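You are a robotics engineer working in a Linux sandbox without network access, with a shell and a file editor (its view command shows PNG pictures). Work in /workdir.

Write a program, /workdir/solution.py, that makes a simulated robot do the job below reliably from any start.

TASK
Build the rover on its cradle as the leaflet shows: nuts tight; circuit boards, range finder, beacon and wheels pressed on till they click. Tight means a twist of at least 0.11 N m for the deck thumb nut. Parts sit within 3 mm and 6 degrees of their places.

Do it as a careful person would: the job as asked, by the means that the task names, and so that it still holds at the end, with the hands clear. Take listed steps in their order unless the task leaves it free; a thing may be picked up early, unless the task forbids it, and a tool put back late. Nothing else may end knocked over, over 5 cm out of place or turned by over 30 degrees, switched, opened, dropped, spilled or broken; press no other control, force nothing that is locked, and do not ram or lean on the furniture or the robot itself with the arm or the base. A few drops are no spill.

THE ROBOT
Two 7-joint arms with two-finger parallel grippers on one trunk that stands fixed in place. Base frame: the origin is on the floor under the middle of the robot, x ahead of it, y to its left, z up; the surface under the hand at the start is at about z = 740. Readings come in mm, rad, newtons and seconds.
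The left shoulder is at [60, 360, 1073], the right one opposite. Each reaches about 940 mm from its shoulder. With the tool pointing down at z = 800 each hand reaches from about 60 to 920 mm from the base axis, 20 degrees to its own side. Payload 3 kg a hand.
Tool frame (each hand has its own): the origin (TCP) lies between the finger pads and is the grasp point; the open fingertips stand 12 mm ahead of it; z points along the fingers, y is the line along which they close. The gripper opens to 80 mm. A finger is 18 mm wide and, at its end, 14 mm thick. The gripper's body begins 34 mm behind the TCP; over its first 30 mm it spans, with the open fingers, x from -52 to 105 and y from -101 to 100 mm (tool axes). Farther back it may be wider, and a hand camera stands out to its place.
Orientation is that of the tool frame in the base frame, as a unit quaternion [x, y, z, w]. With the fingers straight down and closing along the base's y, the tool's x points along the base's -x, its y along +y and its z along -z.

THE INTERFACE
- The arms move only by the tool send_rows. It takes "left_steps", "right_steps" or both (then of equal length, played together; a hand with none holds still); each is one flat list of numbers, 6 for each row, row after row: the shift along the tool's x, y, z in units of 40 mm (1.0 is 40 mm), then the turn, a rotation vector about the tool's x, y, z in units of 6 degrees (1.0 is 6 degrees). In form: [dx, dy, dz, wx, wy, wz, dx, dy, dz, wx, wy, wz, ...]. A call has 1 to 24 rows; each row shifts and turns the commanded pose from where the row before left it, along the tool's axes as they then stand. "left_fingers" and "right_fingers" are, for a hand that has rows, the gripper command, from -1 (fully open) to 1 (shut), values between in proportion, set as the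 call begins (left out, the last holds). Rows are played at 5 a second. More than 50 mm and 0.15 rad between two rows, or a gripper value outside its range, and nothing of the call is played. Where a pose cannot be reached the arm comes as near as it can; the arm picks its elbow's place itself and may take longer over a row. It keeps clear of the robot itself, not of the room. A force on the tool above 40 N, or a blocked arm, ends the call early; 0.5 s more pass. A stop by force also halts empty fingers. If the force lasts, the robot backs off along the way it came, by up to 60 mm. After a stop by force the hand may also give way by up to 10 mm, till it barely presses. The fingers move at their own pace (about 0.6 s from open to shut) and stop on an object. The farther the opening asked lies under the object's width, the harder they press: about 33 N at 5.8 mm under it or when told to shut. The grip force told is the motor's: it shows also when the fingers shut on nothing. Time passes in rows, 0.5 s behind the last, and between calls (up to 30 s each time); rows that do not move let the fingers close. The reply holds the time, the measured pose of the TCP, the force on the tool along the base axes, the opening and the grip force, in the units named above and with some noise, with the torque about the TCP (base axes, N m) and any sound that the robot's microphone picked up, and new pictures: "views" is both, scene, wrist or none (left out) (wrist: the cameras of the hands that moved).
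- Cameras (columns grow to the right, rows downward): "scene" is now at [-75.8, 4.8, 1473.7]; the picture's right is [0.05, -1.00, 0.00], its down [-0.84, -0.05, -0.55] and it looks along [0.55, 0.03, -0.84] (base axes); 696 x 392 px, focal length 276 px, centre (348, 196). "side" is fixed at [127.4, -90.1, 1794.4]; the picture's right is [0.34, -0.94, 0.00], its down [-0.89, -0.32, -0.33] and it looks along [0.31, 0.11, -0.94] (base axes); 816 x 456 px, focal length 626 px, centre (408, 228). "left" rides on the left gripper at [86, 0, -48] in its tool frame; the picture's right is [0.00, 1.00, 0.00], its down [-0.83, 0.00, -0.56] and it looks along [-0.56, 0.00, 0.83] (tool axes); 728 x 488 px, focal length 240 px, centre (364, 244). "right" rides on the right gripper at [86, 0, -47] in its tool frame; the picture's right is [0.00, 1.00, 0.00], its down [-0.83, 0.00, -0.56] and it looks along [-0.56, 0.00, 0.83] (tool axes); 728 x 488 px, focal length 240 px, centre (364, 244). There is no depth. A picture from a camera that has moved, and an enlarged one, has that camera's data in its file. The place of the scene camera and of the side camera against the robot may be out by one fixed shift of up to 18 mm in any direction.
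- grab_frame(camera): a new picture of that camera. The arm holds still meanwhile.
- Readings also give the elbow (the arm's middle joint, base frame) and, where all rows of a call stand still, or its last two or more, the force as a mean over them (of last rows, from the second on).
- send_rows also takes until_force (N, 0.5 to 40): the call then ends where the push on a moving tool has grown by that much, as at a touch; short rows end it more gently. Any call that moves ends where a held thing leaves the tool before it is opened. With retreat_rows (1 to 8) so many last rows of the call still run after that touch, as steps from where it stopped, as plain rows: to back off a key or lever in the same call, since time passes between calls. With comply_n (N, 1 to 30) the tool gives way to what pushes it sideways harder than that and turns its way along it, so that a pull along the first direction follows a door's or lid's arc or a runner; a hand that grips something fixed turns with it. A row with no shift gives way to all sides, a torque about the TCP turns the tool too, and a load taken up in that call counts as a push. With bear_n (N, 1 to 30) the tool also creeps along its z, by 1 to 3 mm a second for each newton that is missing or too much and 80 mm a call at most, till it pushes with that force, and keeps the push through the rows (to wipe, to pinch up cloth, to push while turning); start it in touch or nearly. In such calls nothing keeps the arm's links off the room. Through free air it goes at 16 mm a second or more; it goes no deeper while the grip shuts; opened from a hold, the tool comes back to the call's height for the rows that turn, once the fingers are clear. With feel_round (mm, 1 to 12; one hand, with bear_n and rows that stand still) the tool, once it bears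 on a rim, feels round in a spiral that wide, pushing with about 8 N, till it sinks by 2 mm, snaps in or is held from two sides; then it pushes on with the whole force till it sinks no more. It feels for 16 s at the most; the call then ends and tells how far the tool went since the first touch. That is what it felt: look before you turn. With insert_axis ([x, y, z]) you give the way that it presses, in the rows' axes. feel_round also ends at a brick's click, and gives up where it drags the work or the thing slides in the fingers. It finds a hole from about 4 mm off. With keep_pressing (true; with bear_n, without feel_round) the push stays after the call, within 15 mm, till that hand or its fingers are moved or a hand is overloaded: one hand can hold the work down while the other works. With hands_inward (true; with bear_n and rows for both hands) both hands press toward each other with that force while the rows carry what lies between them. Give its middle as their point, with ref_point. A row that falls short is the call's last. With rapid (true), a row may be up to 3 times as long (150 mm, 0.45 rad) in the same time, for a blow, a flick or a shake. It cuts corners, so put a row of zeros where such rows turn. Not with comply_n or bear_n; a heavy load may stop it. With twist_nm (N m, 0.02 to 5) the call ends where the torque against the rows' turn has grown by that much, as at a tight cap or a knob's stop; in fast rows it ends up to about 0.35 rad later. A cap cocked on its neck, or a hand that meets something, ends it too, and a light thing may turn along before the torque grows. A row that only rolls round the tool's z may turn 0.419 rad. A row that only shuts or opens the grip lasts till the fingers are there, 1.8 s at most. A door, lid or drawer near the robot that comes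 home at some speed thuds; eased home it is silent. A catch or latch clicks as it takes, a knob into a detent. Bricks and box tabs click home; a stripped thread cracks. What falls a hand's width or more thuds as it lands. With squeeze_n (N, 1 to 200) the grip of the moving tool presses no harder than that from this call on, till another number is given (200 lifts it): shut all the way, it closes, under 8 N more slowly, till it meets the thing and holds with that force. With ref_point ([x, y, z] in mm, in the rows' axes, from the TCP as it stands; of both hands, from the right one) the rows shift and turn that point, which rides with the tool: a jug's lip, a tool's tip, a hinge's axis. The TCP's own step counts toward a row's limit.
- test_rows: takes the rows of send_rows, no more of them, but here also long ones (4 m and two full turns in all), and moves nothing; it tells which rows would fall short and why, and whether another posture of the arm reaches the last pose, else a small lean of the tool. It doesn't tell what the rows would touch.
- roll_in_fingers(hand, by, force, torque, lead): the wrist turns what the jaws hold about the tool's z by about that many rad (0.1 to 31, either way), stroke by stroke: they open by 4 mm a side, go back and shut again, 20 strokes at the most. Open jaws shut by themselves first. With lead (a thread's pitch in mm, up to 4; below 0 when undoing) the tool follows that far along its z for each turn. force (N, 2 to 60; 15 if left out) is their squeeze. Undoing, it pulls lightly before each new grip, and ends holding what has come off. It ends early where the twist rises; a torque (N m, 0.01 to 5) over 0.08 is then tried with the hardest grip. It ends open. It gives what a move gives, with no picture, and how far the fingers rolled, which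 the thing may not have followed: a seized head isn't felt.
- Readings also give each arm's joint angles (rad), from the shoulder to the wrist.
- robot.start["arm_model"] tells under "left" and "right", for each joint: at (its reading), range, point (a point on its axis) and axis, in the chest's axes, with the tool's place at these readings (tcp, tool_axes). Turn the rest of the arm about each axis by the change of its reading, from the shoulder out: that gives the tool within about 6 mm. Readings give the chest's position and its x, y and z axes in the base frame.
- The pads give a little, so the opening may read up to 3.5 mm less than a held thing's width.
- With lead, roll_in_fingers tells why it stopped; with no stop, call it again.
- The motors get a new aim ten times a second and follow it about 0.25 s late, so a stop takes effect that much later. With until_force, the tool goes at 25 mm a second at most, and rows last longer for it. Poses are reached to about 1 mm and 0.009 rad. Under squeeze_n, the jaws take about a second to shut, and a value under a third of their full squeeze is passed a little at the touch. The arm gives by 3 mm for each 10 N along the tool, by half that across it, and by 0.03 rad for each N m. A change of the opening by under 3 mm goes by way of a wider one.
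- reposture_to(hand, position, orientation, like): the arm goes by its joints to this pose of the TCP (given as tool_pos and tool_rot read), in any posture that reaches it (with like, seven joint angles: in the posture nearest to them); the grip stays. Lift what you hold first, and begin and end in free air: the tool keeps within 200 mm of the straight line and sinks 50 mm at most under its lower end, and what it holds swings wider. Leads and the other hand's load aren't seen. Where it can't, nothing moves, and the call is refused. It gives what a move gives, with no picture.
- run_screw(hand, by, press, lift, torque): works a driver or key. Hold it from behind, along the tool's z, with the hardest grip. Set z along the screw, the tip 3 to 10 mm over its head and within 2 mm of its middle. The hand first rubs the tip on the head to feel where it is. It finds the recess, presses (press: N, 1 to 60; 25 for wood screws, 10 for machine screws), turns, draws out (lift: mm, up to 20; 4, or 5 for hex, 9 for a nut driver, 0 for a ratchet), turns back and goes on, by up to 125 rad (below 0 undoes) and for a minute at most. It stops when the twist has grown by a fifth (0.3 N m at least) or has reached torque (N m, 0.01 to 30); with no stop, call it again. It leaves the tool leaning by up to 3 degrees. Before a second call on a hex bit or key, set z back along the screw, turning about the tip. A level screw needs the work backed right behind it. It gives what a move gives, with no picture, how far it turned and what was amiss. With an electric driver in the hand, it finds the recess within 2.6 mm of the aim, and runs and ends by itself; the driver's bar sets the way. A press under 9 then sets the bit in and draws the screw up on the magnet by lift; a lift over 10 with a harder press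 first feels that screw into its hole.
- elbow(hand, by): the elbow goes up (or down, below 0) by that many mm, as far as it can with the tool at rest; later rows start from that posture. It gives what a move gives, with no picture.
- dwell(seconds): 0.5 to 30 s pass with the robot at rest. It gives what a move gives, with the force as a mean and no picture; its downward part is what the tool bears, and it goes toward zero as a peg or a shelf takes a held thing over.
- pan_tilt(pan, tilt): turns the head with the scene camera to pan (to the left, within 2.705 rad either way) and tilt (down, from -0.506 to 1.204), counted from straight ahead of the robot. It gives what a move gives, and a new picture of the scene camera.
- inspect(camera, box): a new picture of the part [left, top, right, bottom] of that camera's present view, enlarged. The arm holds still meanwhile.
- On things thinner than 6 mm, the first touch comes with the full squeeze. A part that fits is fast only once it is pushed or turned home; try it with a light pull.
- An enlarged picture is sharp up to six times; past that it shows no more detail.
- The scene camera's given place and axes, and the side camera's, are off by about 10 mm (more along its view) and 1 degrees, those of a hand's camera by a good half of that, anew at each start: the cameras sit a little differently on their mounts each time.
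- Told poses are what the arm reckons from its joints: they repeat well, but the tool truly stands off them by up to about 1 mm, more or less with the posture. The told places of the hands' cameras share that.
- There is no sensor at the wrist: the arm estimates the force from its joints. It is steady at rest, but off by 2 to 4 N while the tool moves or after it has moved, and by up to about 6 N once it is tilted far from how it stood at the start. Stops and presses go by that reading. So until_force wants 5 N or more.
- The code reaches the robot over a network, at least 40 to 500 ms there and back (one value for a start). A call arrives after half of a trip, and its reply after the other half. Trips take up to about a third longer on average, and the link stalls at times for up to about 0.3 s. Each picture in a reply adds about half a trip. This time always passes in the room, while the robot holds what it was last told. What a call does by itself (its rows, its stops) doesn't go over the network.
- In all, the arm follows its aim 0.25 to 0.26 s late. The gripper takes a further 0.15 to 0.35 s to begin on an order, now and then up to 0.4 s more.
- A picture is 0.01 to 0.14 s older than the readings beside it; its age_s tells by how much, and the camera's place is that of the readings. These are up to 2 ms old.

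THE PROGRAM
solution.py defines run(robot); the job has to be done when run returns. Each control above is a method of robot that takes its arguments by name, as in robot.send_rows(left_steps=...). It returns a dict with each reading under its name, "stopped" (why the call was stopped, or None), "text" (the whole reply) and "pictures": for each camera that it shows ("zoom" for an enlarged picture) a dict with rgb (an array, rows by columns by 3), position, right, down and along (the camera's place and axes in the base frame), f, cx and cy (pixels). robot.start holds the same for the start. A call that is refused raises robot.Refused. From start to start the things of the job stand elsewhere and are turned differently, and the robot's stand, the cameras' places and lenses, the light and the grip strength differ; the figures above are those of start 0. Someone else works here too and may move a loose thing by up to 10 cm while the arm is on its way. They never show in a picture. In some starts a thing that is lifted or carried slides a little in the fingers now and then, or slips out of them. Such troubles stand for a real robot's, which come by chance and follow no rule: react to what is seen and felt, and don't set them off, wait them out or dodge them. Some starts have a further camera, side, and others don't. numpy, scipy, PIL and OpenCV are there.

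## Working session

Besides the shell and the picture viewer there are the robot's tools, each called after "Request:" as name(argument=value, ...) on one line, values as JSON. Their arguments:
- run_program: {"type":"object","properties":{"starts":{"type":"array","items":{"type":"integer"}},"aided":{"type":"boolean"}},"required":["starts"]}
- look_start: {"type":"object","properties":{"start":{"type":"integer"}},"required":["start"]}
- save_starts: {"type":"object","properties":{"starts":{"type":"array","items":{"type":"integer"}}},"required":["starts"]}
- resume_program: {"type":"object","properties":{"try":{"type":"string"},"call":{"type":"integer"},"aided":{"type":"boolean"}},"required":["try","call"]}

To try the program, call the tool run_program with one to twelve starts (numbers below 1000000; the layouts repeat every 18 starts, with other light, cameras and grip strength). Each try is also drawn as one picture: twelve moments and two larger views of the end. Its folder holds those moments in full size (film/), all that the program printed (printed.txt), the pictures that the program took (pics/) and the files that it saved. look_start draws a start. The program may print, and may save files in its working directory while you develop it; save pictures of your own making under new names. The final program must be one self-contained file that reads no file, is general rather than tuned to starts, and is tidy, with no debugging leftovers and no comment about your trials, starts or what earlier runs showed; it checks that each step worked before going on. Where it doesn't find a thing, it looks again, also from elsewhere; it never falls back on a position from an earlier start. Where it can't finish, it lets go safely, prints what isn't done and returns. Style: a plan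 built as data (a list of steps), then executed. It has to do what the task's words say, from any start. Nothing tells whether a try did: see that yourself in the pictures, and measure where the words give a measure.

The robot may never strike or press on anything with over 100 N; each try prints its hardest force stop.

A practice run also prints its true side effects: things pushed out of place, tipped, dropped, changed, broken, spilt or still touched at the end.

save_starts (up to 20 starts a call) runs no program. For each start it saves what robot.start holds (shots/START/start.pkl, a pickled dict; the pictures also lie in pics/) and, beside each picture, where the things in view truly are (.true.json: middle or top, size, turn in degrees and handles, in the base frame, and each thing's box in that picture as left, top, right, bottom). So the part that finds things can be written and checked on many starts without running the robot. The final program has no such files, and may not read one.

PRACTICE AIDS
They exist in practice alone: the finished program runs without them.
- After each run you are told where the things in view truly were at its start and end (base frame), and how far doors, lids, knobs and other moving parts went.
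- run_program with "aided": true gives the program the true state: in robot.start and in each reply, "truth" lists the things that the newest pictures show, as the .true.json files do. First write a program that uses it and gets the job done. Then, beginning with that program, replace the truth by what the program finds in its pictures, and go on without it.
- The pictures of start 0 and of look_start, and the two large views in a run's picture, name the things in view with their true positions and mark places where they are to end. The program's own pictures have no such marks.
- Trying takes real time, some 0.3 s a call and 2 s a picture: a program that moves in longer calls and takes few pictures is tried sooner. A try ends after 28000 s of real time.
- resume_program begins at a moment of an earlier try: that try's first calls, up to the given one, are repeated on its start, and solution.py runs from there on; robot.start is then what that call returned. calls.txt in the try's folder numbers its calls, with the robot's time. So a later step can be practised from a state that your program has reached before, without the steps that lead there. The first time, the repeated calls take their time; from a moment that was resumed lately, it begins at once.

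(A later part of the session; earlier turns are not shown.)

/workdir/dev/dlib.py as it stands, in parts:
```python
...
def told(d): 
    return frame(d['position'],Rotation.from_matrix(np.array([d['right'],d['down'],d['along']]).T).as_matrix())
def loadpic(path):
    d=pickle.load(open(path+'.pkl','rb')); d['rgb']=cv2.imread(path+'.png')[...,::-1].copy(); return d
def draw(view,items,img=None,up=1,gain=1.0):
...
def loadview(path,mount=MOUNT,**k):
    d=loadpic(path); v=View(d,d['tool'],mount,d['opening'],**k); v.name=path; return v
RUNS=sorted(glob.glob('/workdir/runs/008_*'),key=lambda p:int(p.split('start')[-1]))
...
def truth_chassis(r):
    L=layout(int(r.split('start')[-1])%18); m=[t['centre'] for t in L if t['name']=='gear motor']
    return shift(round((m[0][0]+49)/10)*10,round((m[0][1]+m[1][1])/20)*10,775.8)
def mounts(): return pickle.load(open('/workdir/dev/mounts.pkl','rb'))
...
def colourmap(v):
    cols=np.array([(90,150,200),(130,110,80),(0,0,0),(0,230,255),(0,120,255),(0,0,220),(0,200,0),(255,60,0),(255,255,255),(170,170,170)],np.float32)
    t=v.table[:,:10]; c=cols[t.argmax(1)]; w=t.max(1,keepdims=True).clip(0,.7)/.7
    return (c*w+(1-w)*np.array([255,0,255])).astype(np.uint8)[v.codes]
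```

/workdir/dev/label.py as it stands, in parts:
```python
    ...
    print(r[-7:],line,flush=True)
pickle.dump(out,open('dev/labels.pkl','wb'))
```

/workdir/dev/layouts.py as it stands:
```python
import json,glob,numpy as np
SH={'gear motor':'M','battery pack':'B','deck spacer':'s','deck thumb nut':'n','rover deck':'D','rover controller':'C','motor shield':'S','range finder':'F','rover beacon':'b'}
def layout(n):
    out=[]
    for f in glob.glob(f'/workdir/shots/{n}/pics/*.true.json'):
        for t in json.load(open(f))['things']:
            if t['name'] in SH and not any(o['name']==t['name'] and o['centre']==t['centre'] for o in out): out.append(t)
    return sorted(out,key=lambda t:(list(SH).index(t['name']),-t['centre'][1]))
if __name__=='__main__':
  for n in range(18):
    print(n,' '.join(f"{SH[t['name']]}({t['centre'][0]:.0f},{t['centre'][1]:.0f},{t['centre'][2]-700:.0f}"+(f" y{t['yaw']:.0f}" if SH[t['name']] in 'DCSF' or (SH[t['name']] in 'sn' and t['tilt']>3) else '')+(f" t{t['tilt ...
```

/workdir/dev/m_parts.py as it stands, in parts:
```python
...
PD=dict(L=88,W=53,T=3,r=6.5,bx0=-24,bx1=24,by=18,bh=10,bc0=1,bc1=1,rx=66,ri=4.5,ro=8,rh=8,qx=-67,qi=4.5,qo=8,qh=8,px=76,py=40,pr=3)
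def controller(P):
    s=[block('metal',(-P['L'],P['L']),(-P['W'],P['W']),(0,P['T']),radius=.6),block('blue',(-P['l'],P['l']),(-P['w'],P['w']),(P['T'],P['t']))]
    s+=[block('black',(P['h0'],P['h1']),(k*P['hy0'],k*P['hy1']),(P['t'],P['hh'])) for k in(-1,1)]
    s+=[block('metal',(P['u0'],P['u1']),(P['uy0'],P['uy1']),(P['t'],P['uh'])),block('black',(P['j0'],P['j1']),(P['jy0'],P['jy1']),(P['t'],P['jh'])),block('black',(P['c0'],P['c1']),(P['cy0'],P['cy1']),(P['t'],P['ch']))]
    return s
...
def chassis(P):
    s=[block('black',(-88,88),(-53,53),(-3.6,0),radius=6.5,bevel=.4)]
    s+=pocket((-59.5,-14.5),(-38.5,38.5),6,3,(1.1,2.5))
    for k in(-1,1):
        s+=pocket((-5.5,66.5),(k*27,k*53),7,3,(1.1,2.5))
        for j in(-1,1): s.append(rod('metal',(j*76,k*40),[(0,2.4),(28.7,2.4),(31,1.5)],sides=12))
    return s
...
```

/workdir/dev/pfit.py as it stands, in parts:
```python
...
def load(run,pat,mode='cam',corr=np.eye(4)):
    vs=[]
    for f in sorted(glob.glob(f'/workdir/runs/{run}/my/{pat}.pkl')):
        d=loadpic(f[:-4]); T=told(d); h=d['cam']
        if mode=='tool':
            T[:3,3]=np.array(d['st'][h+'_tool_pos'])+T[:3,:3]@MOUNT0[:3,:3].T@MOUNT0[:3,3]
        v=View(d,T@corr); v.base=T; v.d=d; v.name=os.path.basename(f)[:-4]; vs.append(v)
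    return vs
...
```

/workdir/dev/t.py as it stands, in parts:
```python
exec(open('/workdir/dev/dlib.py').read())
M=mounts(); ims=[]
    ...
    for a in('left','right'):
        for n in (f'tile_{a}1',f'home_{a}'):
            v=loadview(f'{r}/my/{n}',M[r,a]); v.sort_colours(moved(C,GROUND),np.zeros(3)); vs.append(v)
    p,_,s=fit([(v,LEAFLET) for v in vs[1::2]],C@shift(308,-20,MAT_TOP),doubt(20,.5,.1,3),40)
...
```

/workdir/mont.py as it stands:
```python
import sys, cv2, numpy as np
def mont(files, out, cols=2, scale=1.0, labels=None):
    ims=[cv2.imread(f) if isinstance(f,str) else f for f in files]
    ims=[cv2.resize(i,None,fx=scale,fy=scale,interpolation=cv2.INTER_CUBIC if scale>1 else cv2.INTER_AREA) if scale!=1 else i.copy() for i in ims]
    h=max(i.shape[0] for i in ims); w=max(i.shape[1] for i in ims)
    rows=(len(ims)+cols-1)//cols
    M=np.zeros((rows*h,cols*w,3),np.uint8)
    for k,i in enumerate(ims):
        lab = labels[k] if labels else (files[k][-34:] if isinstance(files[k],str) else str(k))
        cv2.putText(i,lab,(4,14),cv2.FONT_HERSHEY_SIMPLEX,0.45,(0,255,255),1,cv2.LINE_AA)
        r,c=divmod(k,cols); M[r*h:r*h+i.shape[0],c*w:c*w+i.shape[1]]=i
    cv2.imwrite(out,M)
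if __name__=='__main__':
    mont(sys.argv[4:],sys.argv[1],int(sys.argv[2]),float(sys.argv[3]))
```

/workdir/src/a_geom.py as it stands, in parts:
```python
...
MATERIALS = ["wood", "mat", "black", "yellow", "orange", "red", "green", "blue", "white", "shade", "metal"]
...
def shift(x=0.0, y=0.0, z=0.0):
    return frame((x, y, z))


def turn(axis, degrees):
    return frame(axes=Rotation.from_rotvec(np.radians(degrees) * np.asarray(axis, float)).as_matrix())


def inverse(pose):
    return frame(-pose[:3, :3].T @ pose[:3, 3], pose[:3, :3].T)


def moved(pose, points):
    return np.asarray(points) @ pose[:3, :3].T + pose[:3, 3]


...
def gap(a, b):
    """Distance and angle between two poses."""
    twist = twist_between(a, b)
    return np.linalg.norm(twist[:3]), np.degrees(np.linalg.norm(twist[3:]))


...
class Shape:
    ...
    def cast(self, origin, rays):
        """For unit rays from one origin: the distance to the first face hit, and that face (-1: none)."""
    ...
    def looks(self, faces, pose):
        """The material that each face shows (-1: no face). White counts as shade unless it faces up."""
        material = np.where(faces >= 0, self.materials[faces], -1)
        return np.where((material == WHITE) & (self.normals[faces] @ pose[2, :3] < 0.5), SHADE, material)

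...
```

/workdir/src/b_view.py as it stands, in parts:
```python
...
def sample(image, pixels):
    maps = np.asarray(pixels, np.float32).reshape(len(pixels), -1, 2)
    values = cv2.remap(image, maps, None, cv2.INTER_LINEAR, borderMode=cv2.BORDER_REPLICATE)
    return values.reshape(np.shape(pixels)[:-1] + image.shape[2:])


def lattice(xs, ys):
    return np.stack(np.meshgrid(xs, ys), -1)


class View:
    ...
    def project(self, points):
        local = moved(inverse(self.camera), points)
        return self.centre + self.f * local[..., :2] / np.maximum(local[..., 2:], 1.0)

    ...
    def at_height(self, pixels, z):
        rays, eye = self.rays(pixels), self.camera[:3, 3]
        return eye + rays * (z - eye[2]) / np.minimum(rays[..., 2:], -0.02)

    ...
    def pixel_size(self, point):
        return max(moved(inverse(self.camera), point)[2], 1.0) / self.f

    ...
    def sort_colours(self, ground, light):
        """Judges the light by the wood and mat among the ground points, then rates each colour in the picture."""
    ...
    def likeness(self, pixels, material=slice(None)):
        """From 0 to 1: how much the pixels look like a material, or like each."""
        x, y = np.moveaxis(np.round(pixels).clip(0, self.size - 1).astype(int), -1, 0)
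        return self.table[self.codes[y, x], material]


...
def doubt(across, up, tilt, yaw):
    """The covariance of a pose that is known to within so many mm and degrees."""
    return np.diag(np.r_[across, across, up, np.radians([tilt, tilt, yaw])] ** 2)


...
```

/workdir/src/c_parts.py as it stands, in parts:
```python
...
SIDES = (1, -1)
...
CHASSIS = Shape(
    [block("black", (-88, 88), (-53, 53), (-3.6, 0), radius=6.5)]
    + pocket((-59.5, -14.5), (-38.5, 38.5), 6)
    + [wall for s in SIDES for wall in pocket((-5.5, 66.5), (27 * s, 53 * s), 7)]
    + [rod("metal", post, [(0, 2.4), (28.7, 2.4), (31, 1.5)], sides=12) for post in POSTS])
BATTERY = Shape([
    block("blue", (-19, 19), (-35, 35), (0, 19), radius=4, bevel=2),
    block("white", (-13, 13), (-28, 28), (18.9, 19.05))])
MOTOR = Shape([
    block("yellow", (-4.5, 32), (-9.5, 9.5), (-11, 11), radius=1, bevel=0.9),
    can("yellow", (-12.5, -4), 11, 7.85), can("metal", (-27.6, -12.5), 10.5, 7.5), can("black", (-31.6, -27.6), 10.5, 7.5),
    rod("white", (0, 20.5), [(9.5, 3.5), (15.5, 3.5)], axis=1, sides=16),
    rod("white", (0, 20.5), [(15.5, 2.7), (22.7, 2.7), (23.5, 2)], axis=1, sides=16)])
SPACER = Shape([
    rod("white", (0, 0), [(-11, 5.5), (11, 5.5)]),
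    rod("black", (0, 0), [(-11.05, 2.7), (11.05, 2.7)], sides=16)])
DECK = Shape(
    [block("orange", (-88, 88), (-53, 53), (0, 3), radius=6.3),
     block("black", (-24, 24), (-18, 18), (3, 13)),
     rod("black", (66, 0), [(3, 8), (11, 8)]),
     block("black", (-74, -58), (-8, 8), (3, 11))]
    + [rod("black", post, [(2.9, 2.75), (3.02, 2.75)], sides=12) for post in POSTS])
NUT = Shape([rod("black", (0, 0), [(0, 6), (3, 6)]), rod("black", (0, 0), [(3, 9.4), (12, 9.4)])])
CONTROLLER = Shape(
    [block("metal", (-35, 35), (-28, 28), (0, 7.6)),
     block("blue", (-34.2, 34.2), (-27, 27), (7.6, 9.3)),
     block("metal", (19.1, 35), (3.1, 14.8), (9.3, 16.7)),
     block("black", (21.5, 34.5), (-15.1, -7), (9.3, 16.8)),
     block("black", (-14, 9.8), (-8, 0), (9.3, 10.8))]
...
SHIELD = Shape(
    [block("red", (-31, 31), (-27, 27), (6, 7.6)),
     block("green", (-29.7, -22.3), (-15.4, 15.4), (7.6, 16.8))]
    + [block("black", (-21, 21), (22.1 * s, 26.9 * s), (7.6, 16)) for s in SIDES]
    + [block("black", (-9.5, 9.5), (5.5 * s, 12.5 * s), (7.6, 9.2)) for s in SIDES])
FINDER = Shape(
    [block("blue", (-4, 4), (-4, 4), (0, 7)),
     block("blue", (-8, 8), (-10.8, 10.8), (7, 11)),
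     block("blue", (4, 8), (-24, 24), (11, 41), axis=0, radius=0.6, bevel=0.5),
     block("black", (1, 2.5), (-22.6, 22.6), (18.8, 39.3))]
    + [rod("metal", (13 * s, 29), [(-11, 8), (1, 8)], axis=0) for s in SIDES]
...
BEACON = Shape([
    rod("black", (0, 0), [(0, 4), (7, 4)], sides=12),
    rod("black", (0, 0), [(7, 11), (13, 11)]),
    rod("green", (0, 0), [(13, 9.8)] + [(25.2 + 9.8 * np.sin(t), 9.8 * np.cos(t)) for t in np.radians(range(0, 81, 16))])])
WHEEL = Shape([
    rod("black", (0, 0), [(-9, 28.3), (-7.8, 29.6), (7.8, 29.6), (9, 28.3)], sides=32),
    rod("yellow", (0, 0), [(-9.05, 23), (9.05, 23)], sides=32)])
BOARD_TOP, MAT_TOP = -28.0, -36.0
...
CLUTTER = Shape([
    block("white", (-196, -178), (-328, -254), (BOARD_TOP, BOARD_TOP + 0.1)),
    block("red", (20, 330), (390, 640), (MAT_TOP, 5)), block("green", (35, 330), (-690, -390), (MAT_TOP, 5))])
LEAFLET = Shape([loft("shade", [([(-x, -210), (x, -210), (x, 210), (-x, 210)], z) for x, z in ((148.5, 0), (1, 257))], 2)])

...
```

View /workdir/v/a.png

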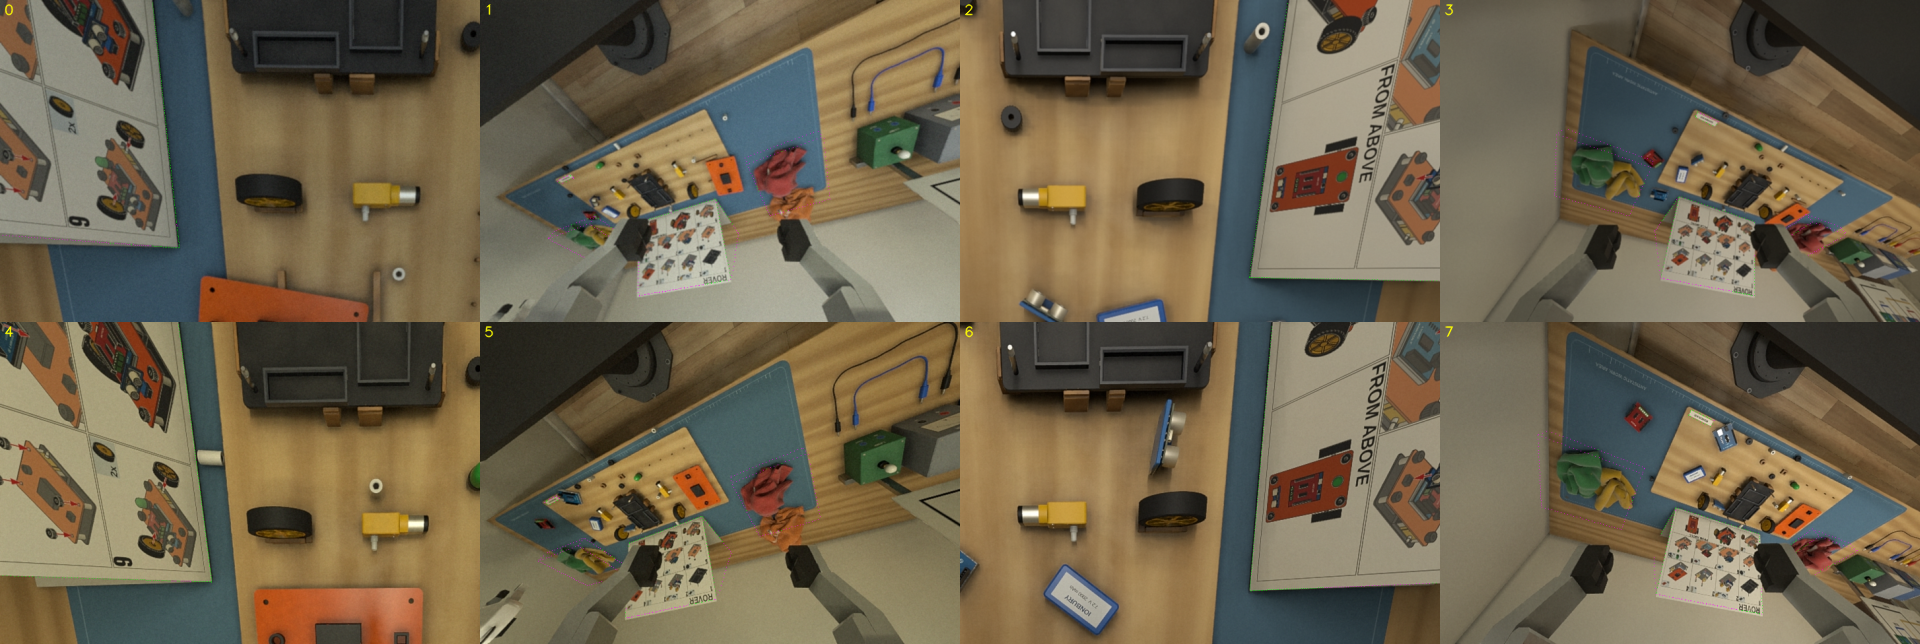

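```bash
cd /workdir; sed -i 's/for x, z in ((148.5, 0), (1, 257))/for x, z in ((151, 0), (1, 263))/' src/c_parts.py
cat > src/d_find.py <<'E'


# ----------------------------------------------------------------------------
# Finding things
# ----------------------------------------------------------------------------

UPRIGHT, HALF_TURN = np.eye(4), turn(Z, 180)
ANY, HALF, ROUND = range(0, 360, 15), range(0, 180, 15), [0]


class Kind:
    """A sort of part: its shape, its telling colour, its ways to lie with their headings, and a turn easily mistaken."""

    def __init__(self, name, count, shape, colour, lies, twin=None):
        self.name, self.count, self.shape, self.colour, self.twin = name, count, shape, MATERIALS.index(colour), twin
        self.lies = [[shift(z=-moved(lie, shape.corners)[:, 2].min()) @ turn(Z, yaw) @ lie for yaw in yaws] for lie, yaws in lies]
        telling = np.vstack([rings.reshape(-1, 3) for material, rings in shape.solids if material == colour])
        self.spot_centre = (telling.min(0) + telling.max(0)) / 2
        self.spot_radius = np.prod(np.sort(np.ptp(telling, axis=0))[1:]) ** 0.5 / 2


FRAME = Kind("chassis", 1, CHASSIS, "black", [(UPRIGHT, range(-30, 31, 10))])
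KINDS = {kind.name: kind for kind in (
    Kind("deck", 1, DECK, "orange", [(UPRIGHT, range(0, 180, 10))], HALF_TURN),
    Kind("wheel", 2, WHEEL, "black", [(turn(X, 90), HALF), (UPRIGHT, ROUND)]),
    Kind("shield", 1, SHIELD, "red", [(UPRIGHT, ANY)]),
    Kind("battery", 1, BATTERY, "blue", [(UPRIGHT, HALF)]),
    Kind("controller", 1, CONTROLLER, "blue", [(UPRIGHT, ANY)], HALF_TURN),
    Kind("motor", 2, MOTOR, "yellow", [(turn(X, roll), ANY) for roll in (0, 90, 180)]),
    Kind("beacon", 1, BEACON, "green", [(UPRIGHT, ROUND), (turn(Y, 93), ANY)]),
    Kind("finder", 1, FINDER, "blue", [(turn(Y, pitch), ANY) for pitch in (0, 90, -85)]),
    Kind("nut", 4, NUT, "black", [(UPRIGHT, ROUND), (turn(Y, 180), ROUND), (turn(Y, 90), range(0, 360, 30))]),
    Kind("spacer", 4, SPACER, "white", [(UPRIGHT, ROUND), (turn(Y, 90), HALF)]))}


def stencil(view, shape, pose, pixels):
    """Weights by pixel and material that reward the shape's colours inside its outline and punish them round it."""
    material = shape.looks(view.cast(shape, pose, pixels.reshape(-1, 2))[1], pose).reshape(pixels.shape[:2])
    inside = material[..., None] == np.arange(len(MATERIALS))
    areas = inside.sum((0, 1))
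    shares = np.sqrt(areas) / max(np.sqrt(areas).sum(), 1)
    ring = cv2.dilate((material >= 0).astype(np.uint8), np.ones((5, 5), np.uint8)) & (material < 0)
    return (inside * shares / areas.clip(1) - ring[..., None] * shares / max(ring.sum(), 1)).astype(np.float32)


def evidence(view, pixels, covered):
    """Above zero where the pixels look like each material; zero where nothing can be told."""
    known = view.inside(pixels) & (sample(covered, pixels) == 0)
    return (view.likeness(pixels) - 0.4).astype(np.float32) * known[..., None]


def patch(view, shape, pose, rim=0):
    """A square lattice of pixels that takes in the shape."""
    steps = np.arange(-14 - rim, 15 + rim) * shape.radius / view.pixel_size(moved(pose, shape.middle)) / 12
    return view.project(moved(pose, shape.middle)) + lattice(steps, steps)


def colour_match(view, shape, pose, covered):
    pixels = patch(view, shape, pose)
    return (stencil(view, shape, pose, pixels) * evidence(view, pixels, covered)).sum()


def spots(view, kind, ground, covered):
    """The pixels at which the kind's colour gathers in a spot of its size; ground is an even lattice of points."""
    pixels = view.project(ground)
    seen = view.inside(pixels)
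    if not seen.any():
        return []
    window = np.ix_(seen.any(1), seen.any(0))
    pixels, blur = pixels[window], 0.6 * kind.spot_radius / np.linalg.norm(ground[0, 1] - ground[0, 0])
    colour = view.likeness(pixels, kind.colour) * seen[window] * (sample(covered, pixels) == 0)
    near, far = (cv2.GaussianBlur(colour, (0, 0), blur * k, borderType=cv2.BORDER_CONSTANT) for k in (1, 2))
    height = near - far
    peaks = np.argwhere((height > 0.04) & (height == cv2.dilate(height, np.ones((int(blur) * 2 + 1,) * 2, np.uint8))))
    return [pixels[i, j] for i, j in sorted(peaks, key=lambda at: -height[tuple(at)])[:kind.count + 4]]


def slid(view, shape, pose, covered, steps=4):
    """The pose shifted level to where the colours suit it best, with that score."""
    pixels = patch(view, shape, pose, steps)
    weights, seen = stencil(view, shape, pose, pixels[steps:-steps, steps:-steps]), evidence(view, pixels, covered)
    scores = sum(cv2.matchTemplate(seen[..., m], weights[..., m], cv2.TM_CCORR) for m in {0, *weights.nonzero()[2]})
    i, j = np.unravel_index(scores.argmax(), scores.shape)
    here, there = view.at_height(pixels[[steps + 14, i + 14], [steps + 14, j + 14]], moved(pose, shape.middle)[2])
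    return scores[i, j], shift(*(there - here)) @ pose


def search(view, kind, ground, floor, leeway):
    """Where things of a kind are in the view, as a list of (merit, pose).

    floor gives the height of the surface under a point, and leeway how far a pose may stray from lying flat on it.
    """
    covered, shape, found = view.covered(), kind.shape, []
    for pixel in spots(view, kind, ground, covered):
        options = []
        for lies in kind.lies:
            scored = []
            for lie in lies:
                spot = moved(lie, kind.spot_centre)
                level = floor(view.at_height(pixel, floor(ground.mean((0, 1))) + spot[2]))
                scored.append(slid(view, shape, shift(*(view.at_height(pixel, level + spot[2]) - spot)) @ lie, covered))
            options += sorted(scored, key=lambda option: -option[0])[:2]
        least = max(0.1, 0.7 * max(score for score, _ in options))
        poses, rated = [pose for score, pose in options if score > least], []
        for pose in poses + [pose @ kind.twin for pose in poses[:1] if kind.twin is not None]:
            pose, _, support = fit([(view, shape)], pose, leeway(shape, pose), 2 + shape.radius / 10)
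            rated.append((support * colour_match(view, shape, pose, covered).clip(0) ** 0.5, pose))
        found += sorted(rated, key=lambda option: -option[0])[:1]
    return found


class Thing:
    """A part at its latest known pose; one that a hand holds has a holder, and one that is fitted has a seat."""

    def __init__(self, kind, pose):
        self.kind, self.shape, self.pose, self.holder, self.seat = kind, kind.shape, pose, None, None

    @property
    def centre(self):
        return moved(self.pose, self.shape.middle)


class Scene:
    """The bench and the parts on it, as far as they are known."""

    LEAST_MERIT = 0.24

    def __init__(self, chassis):
        self.chassis, self.leaflet, self.things = chassis, chassis @ shift(305, -15, MAT_TOP), []

    def ground(self, step=2.0, near=None, within=0.0):
        """A lattice of points just over the table: all of it, or round a point."""
        low, high = np.array([(-255.0, -680.0), (200.0, 630.0)])
        if near is not None:
            low, high = np.clip(moved(inverse(self.chassis), near)[:2] + [[-within], [within]], low, high)
        xs, ys = (np.arange(a, b + 2 * step, step) for a, b in zip(low, high))
        return moved(self.chassis, np.insert(lattice(xs, ys), 2, BOARD_TOP + 10, axis=2))

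    def past_board(self, point):
        """How far the point lies outside the board's outline (below zero: inside)."""
        return (np.abs(moved(inverse(self.chassis), point)[..., :2] + (40, 0)) - (160, 340)).max(-1)

    def floor(self, point):
        return self.chassis[2, 3] + (BOARD_TOP if self.past_board(point) < 0 else MAT_TOP)

    def leeway(self, shape, pose):
        """Small parts lie flat, unless at the board's edge; large ones may lean on anything."""
        flat = shape.radius < 20 and abs(self.past_board(moved(pose, shape.middle))) > 14
        return doubt(6, 0.7, 3, 10) if flat else doubt(6, 4, 8, 10)

    def standing(self, without=None):
        """What stands about, as (shape, pose)."""
        return [(CHASSIS, self.chassis), (CLUTTER, self.chassis), (LEAFLET, self.leaflet)] + [
            (thing.shape, thing.pose) for thing in self.things if thing is not without]

    def spot_new(self, views, kind, ground):
        """The likely things of a kind in the views that are not known yet, best first, as (merit, pose)."""
        found, new = [], []
        for view in views:
            view.hiders = view.hand + self.standing()
            found += search(view, kind, ground, self.floor, self.leeway)
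        for merit, pose in sorted(found, key=lambda option: -option[0]):
            centre = moved(pose, kind.shape.middle)
            if merit > self.LEAST_MERIT and moved(inverse(self.chassis), centre)[0] > -240 and all(
                    np.linalg.norm(centre - moved(other, kind.shape.middle)) > 0.8 * kind.shape.radius for _, other in new):
                new.append((merit, pose))
        return new
E
cat > dev/t_survey.py <<'E'
exec(open('/workdir/dev/dlib.py').read())
M=mounts(); L=pickle.load(open('dev/labels.pkl','rb')); ims=[]
CODE=dict(deck='D',wheel='W',shield='S',battery='B',controller='C',motor='M',beacon='b',finder='F',nut='n',spacer='s')
Scene.LEAST_MERIT=.1
for r in [f'/workdir/runs/008_start{k}' for k in sys.argv[2:]]:
    C=truth_chassis(r); t0=time.time(); sc=Scene(C); vs=[]
    for a in('left','right'):
        for n in [f'tile_{a}{i}' for i in range(4)]+[f'home_{a}']:
            v=loadview(f'{r}/my/{n}',M[r,a]); v.sort_colours(sc.ground(8).reshape(-1,3),np.zeros(3)); vs.append(v)
    sc.leaflet=fit([(v,LEAFLET) for v in vs[4::5]],sc.leaflet,doubt(20,.5,.1,3),40)[0]
    vs=vs[:4]+vs[5:9]; sc.leaflet=fit([(v,LEAFLET) for v in vs],sc.leaflet,doubt(20,.5,.1,3),8)[0]; line=''
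    lab=L[r]+[('W',C@shift(60,150*s,2)@turn(X,90),None) for s in SIDES]
    for name,kind in KINDS.items():
        acc=sc.spot_new(vs,kind,sc.ground()); S=kind.shape; n=kind.count
        if name==sys.argv[1]:
            for c in (acc*8)[:8 if n>1 else 2]:
                P=moved(c[1],S.middle); v=max(vs,key=lambda v:np.minimum(v.project(P),v.size-v.project(P)).min()); q=v.project(P); h=int(S.radius*1.6/v.pixel_size(P))
                im=np.vstack([cv2.resize(cv2.getRectSubPix(i,(2*h,2*h),tuple(map(float,q))),(200,200),interpolation=0) for i in(draw(v,[(S,c[1])],gain=1.3),colourmap(v))])
                cv2.putText(im,f'{c[0]:.2f} {moved(inverse(C),c[1][:3,3]).round()}',(0,195),0,.42,(0,255,255)); ims.append(im)
        sc.things+=[Thing(kind,c[1]) for c in acc[:n]]; line+=f' {CODE[name]}'
        for c in acc[:n]:
            d,p=min(((np.linalg.norm(moved(c[1],S.middle)-moved(p,S.middle)),p) for k,p,t in lab if k==CODE[name]),key=lambda x:x[0])
            ang=gap(c[1],p)[1] if name in('deck','shield','controller','motor','finder','battery') else np.degrees(np.arccos(np.clip(c[1][:3,2]@p[:3,2],-1,1)))
            if name in('battery','spacer','wheel'): ang=min(ang,180-ang)
            line+=f' {c[0]*100:.0f}'+(f'[{d:.0f}mm]' if d>4 else '')+(f'[{ang:.0f}deg]' if ang>7 else '')
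        line+=f'({acc[n][0]*100:.0f})' if len(acc)>n else ''
    print(r[-7:],f'{time.time()-t0:.0f}s',line,flush=True)
if ims: mont(ims,'v/a.png',8)
E
cat > dev/all_survey.sh <<'E'
cd /workdir; (python3 dev/t_survey.py x 0 3 10 13 16 22 > /tmp/o0 & python3 dev/t_survey.py x 2 7 12 15 19 26 > /tmp/o1; wait); cat /tmp/o0 /tmp/o1
E
bash dev/all_survey.sh
```

```text
_start0 15s  D 58 W 43 42 S 42[5mm][8deg] B 40[7mm](19) C 46[4mm] M 53 50[4mm] b 45 F 49(14) n 59 55 54 52(22) s 58 54 51 51
_start3 16s  D 60 W 44 43 S 47 B 54(18) C 50[6mm] M 53 51 b 34 F 27[6mm] n 61 59 58 58[179deg](29) s 57 53 53 50[7mm]
start10 14s  D 57 W 45 41(13) S 50 B 51(12) C 43 M 53 51 b 40 F 35[4mm] n 61 60 60 56(25) s 56 53 51 50
start13 15s  D 62 W 45 44(10) S 58 B 59(19) C 50 M 52 52 b 43 F 38 n 62 61 53[8mm][120deg] 24[292mm][115deg](23) s 56 56 55
start16 14s  D 59 W 45 44(14) S 51 B 74(18) C 47 M 53 51 b 40 F 30 n 60 60[5mm] 59[23deg] 55(31) s 54[4mm] 51 49 46
start22 12s  D 58 W 46 43(13) S 52 B 36[6mm](15) C 40 M 51 48[5mm] b 37 F 32(10) n 62 58 57 55(21) s 52 49[5mm] 44 42[9deg]
_start2 18s  D 58 W 44 43(20) S 44 B 56(20) C 43(11) M 51 50[4mm] b 35 F 42 n 65 61 57 43[6mm](25) s 49 43 41 40
_start7 15s  D 62 W 46 43 S 49 B 41(18) C 40[5mm] M 51 51 b 40 F 35 n 61 61 60 59(30) s 50 49 48 46[8mm]
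start12 15s  D 58 W 44 43(15) S 47 B 52(15) C 38 M 53 49 b 37 F 33 n 60 59 57[94deg] 57(23) s 56 53 51 51
start15 13s  D 65 W 46 46(15) S 57 B 60(19) C 43 M 56 50 b 40 F 55 n 59 58 56 55(21) s 61[4mm] 59 58 56
start19 14s  D 59 W 46 45(11) S 44 B 47(17) C 47 M 53 50[7deg] b 41 F 34 n 60 60 60 57(27) s 58 57 55 53
start26 12s  D 63 W 44 43 S 54 B 62(10) C 38 M 54 48 b 42 F 25 n 62 60 59 59(25) s 60 52 50 42
```

```bash
cd /workdir; python3 dev/t_survey.py nut 13 12; python3 mont.py v/b.png 2 1 runs/008_start13/my/tile_right[02].png
```

```text
start13 16s  D 62 W 45 44(10) S 58 B 59(19) C 50 M 52 52 b 43 F 38 n 62 61 53[8mm][120deg] 24[292mm][115deg](23) s 56 56 55
start12 15s  D 58 W 44 43(15) S 47 B 52(15) C 38 M 53 49 b 37 F 33 n 60 59 57[94deg] 57(23) s 56 53 51 51
```

View /workdir/v/a.png

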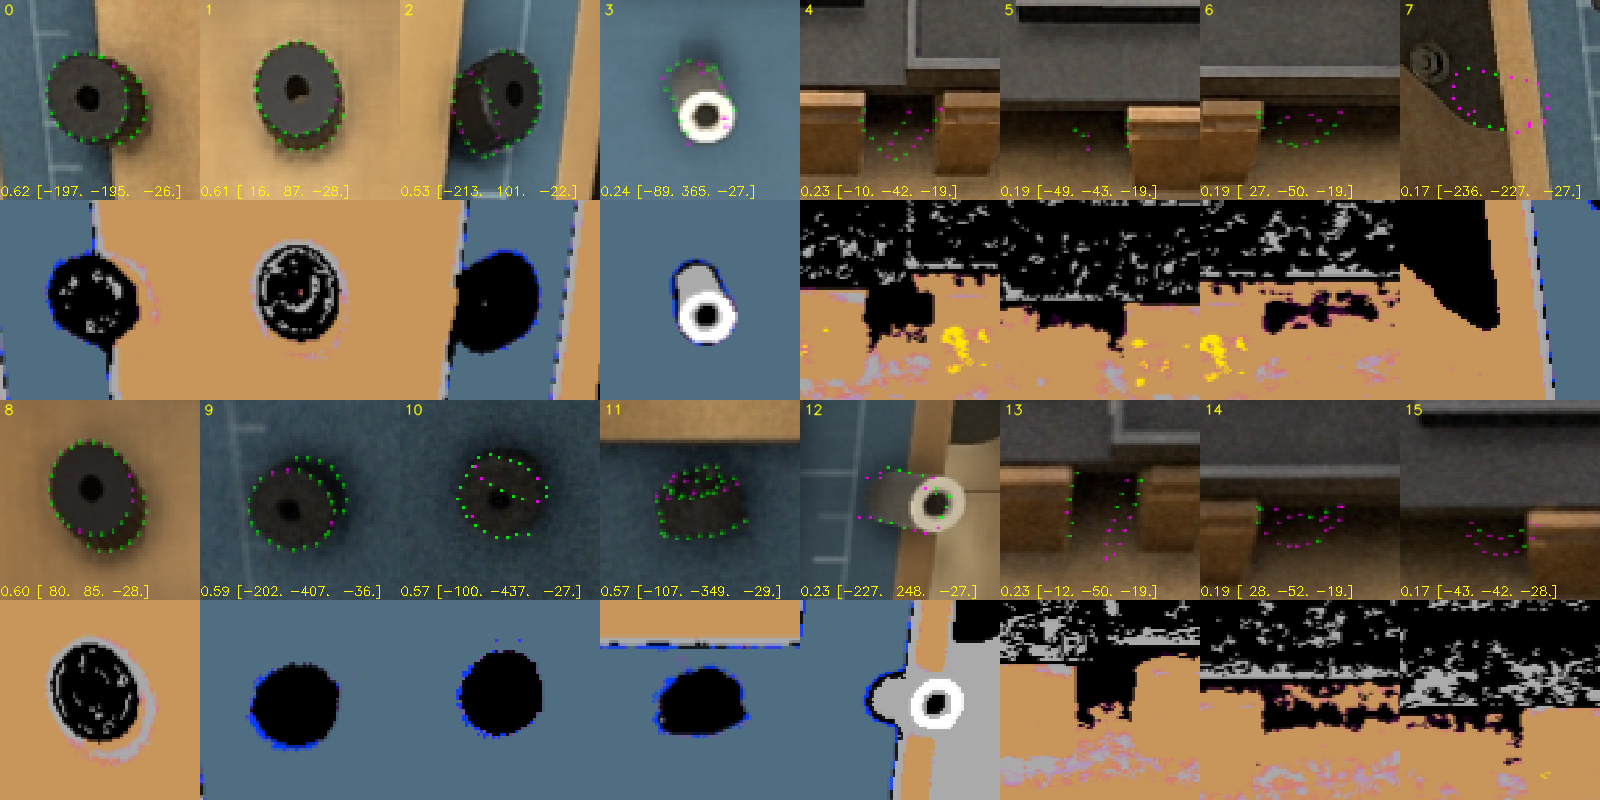

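View /workdir/v/b.png

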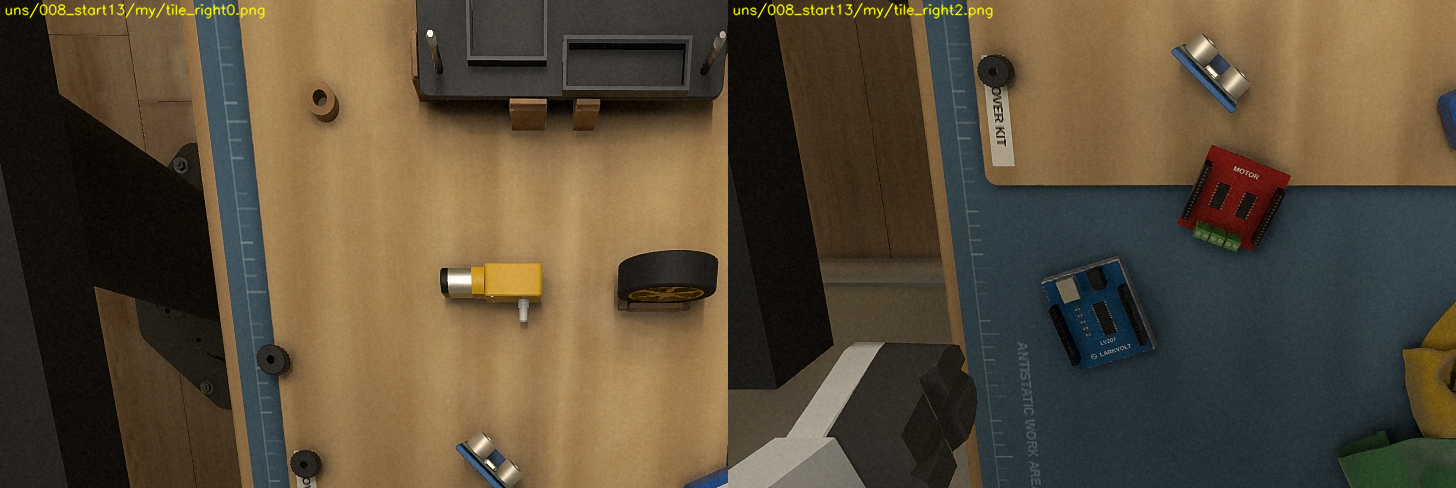

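```bash
cd /workdir; head -30 runs/008_start2/calls.txt | cut -c1-150; cat > dev/t.py <<'E'
exec(open('/workdir/dev/dlib.py').read())
M=mounts(); L=pickle.load(open('dev/labels.pkl','rb')); ims=[]
for r in RUNS[:4]:
    f=glob.glob(r+'/my/close_B*.pkl')[0][:-4]; v=loadview(f,M[r,loadpic(f)['arm']]); T=[p for k,p,t in L[r] if k=='B'][0]
    T=fit([(v,BATTERY)],T,doubt(3,3,3,3),3)[0]
    P=np.insert(lattice(np.arange(35,-35,-.16),np.arange(20,-20,-.16))[...,::-1],2,19,2); im=sample(v.rgb,v.project(moved(T,P)))[...,::-1].copy()
    for x in range(-15,16,5): cv2.putText(im,f'{x}-',(0,int((20-x)/.16)+4),0,.4,(0,255,255))
    ims.append(im)
mont(ims,'v/a.png',4)
E
python3 dev/t.py
```

```text
1 2.5 s reposture_to
2 4.2 s dwell
3 5.1 s send_rows
4 5.4 s inspect
5 7.2 s send_rows
6 7.5 s inspect
7 9.4 s send_rows
8 9.6 s grab_frame
9 11.2 s reposture_to
10 13.0 s dwell
11 13.9 s send_rows
12 14.1 s inspect
13 16.0 s send_rows
14 16.3 s inspect
15 18.1 s send_rows
16 18.4 s grab_frame
17 22.4 s reposture_to
18 22.7 s inspect
19 23.0 s inspect
20 23.4 s inspect
21 23.8 s inspect
22 24.2 s inspect
23 30.9 s reposture_to
24 31.3 s inspect
25 33.2 s reposture_to
26 33.5 s inspect
27 38.2 s reposture_to
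28 38.4 s inspect
29 40.4 s reposture_to
30 40.6 s inspect
```

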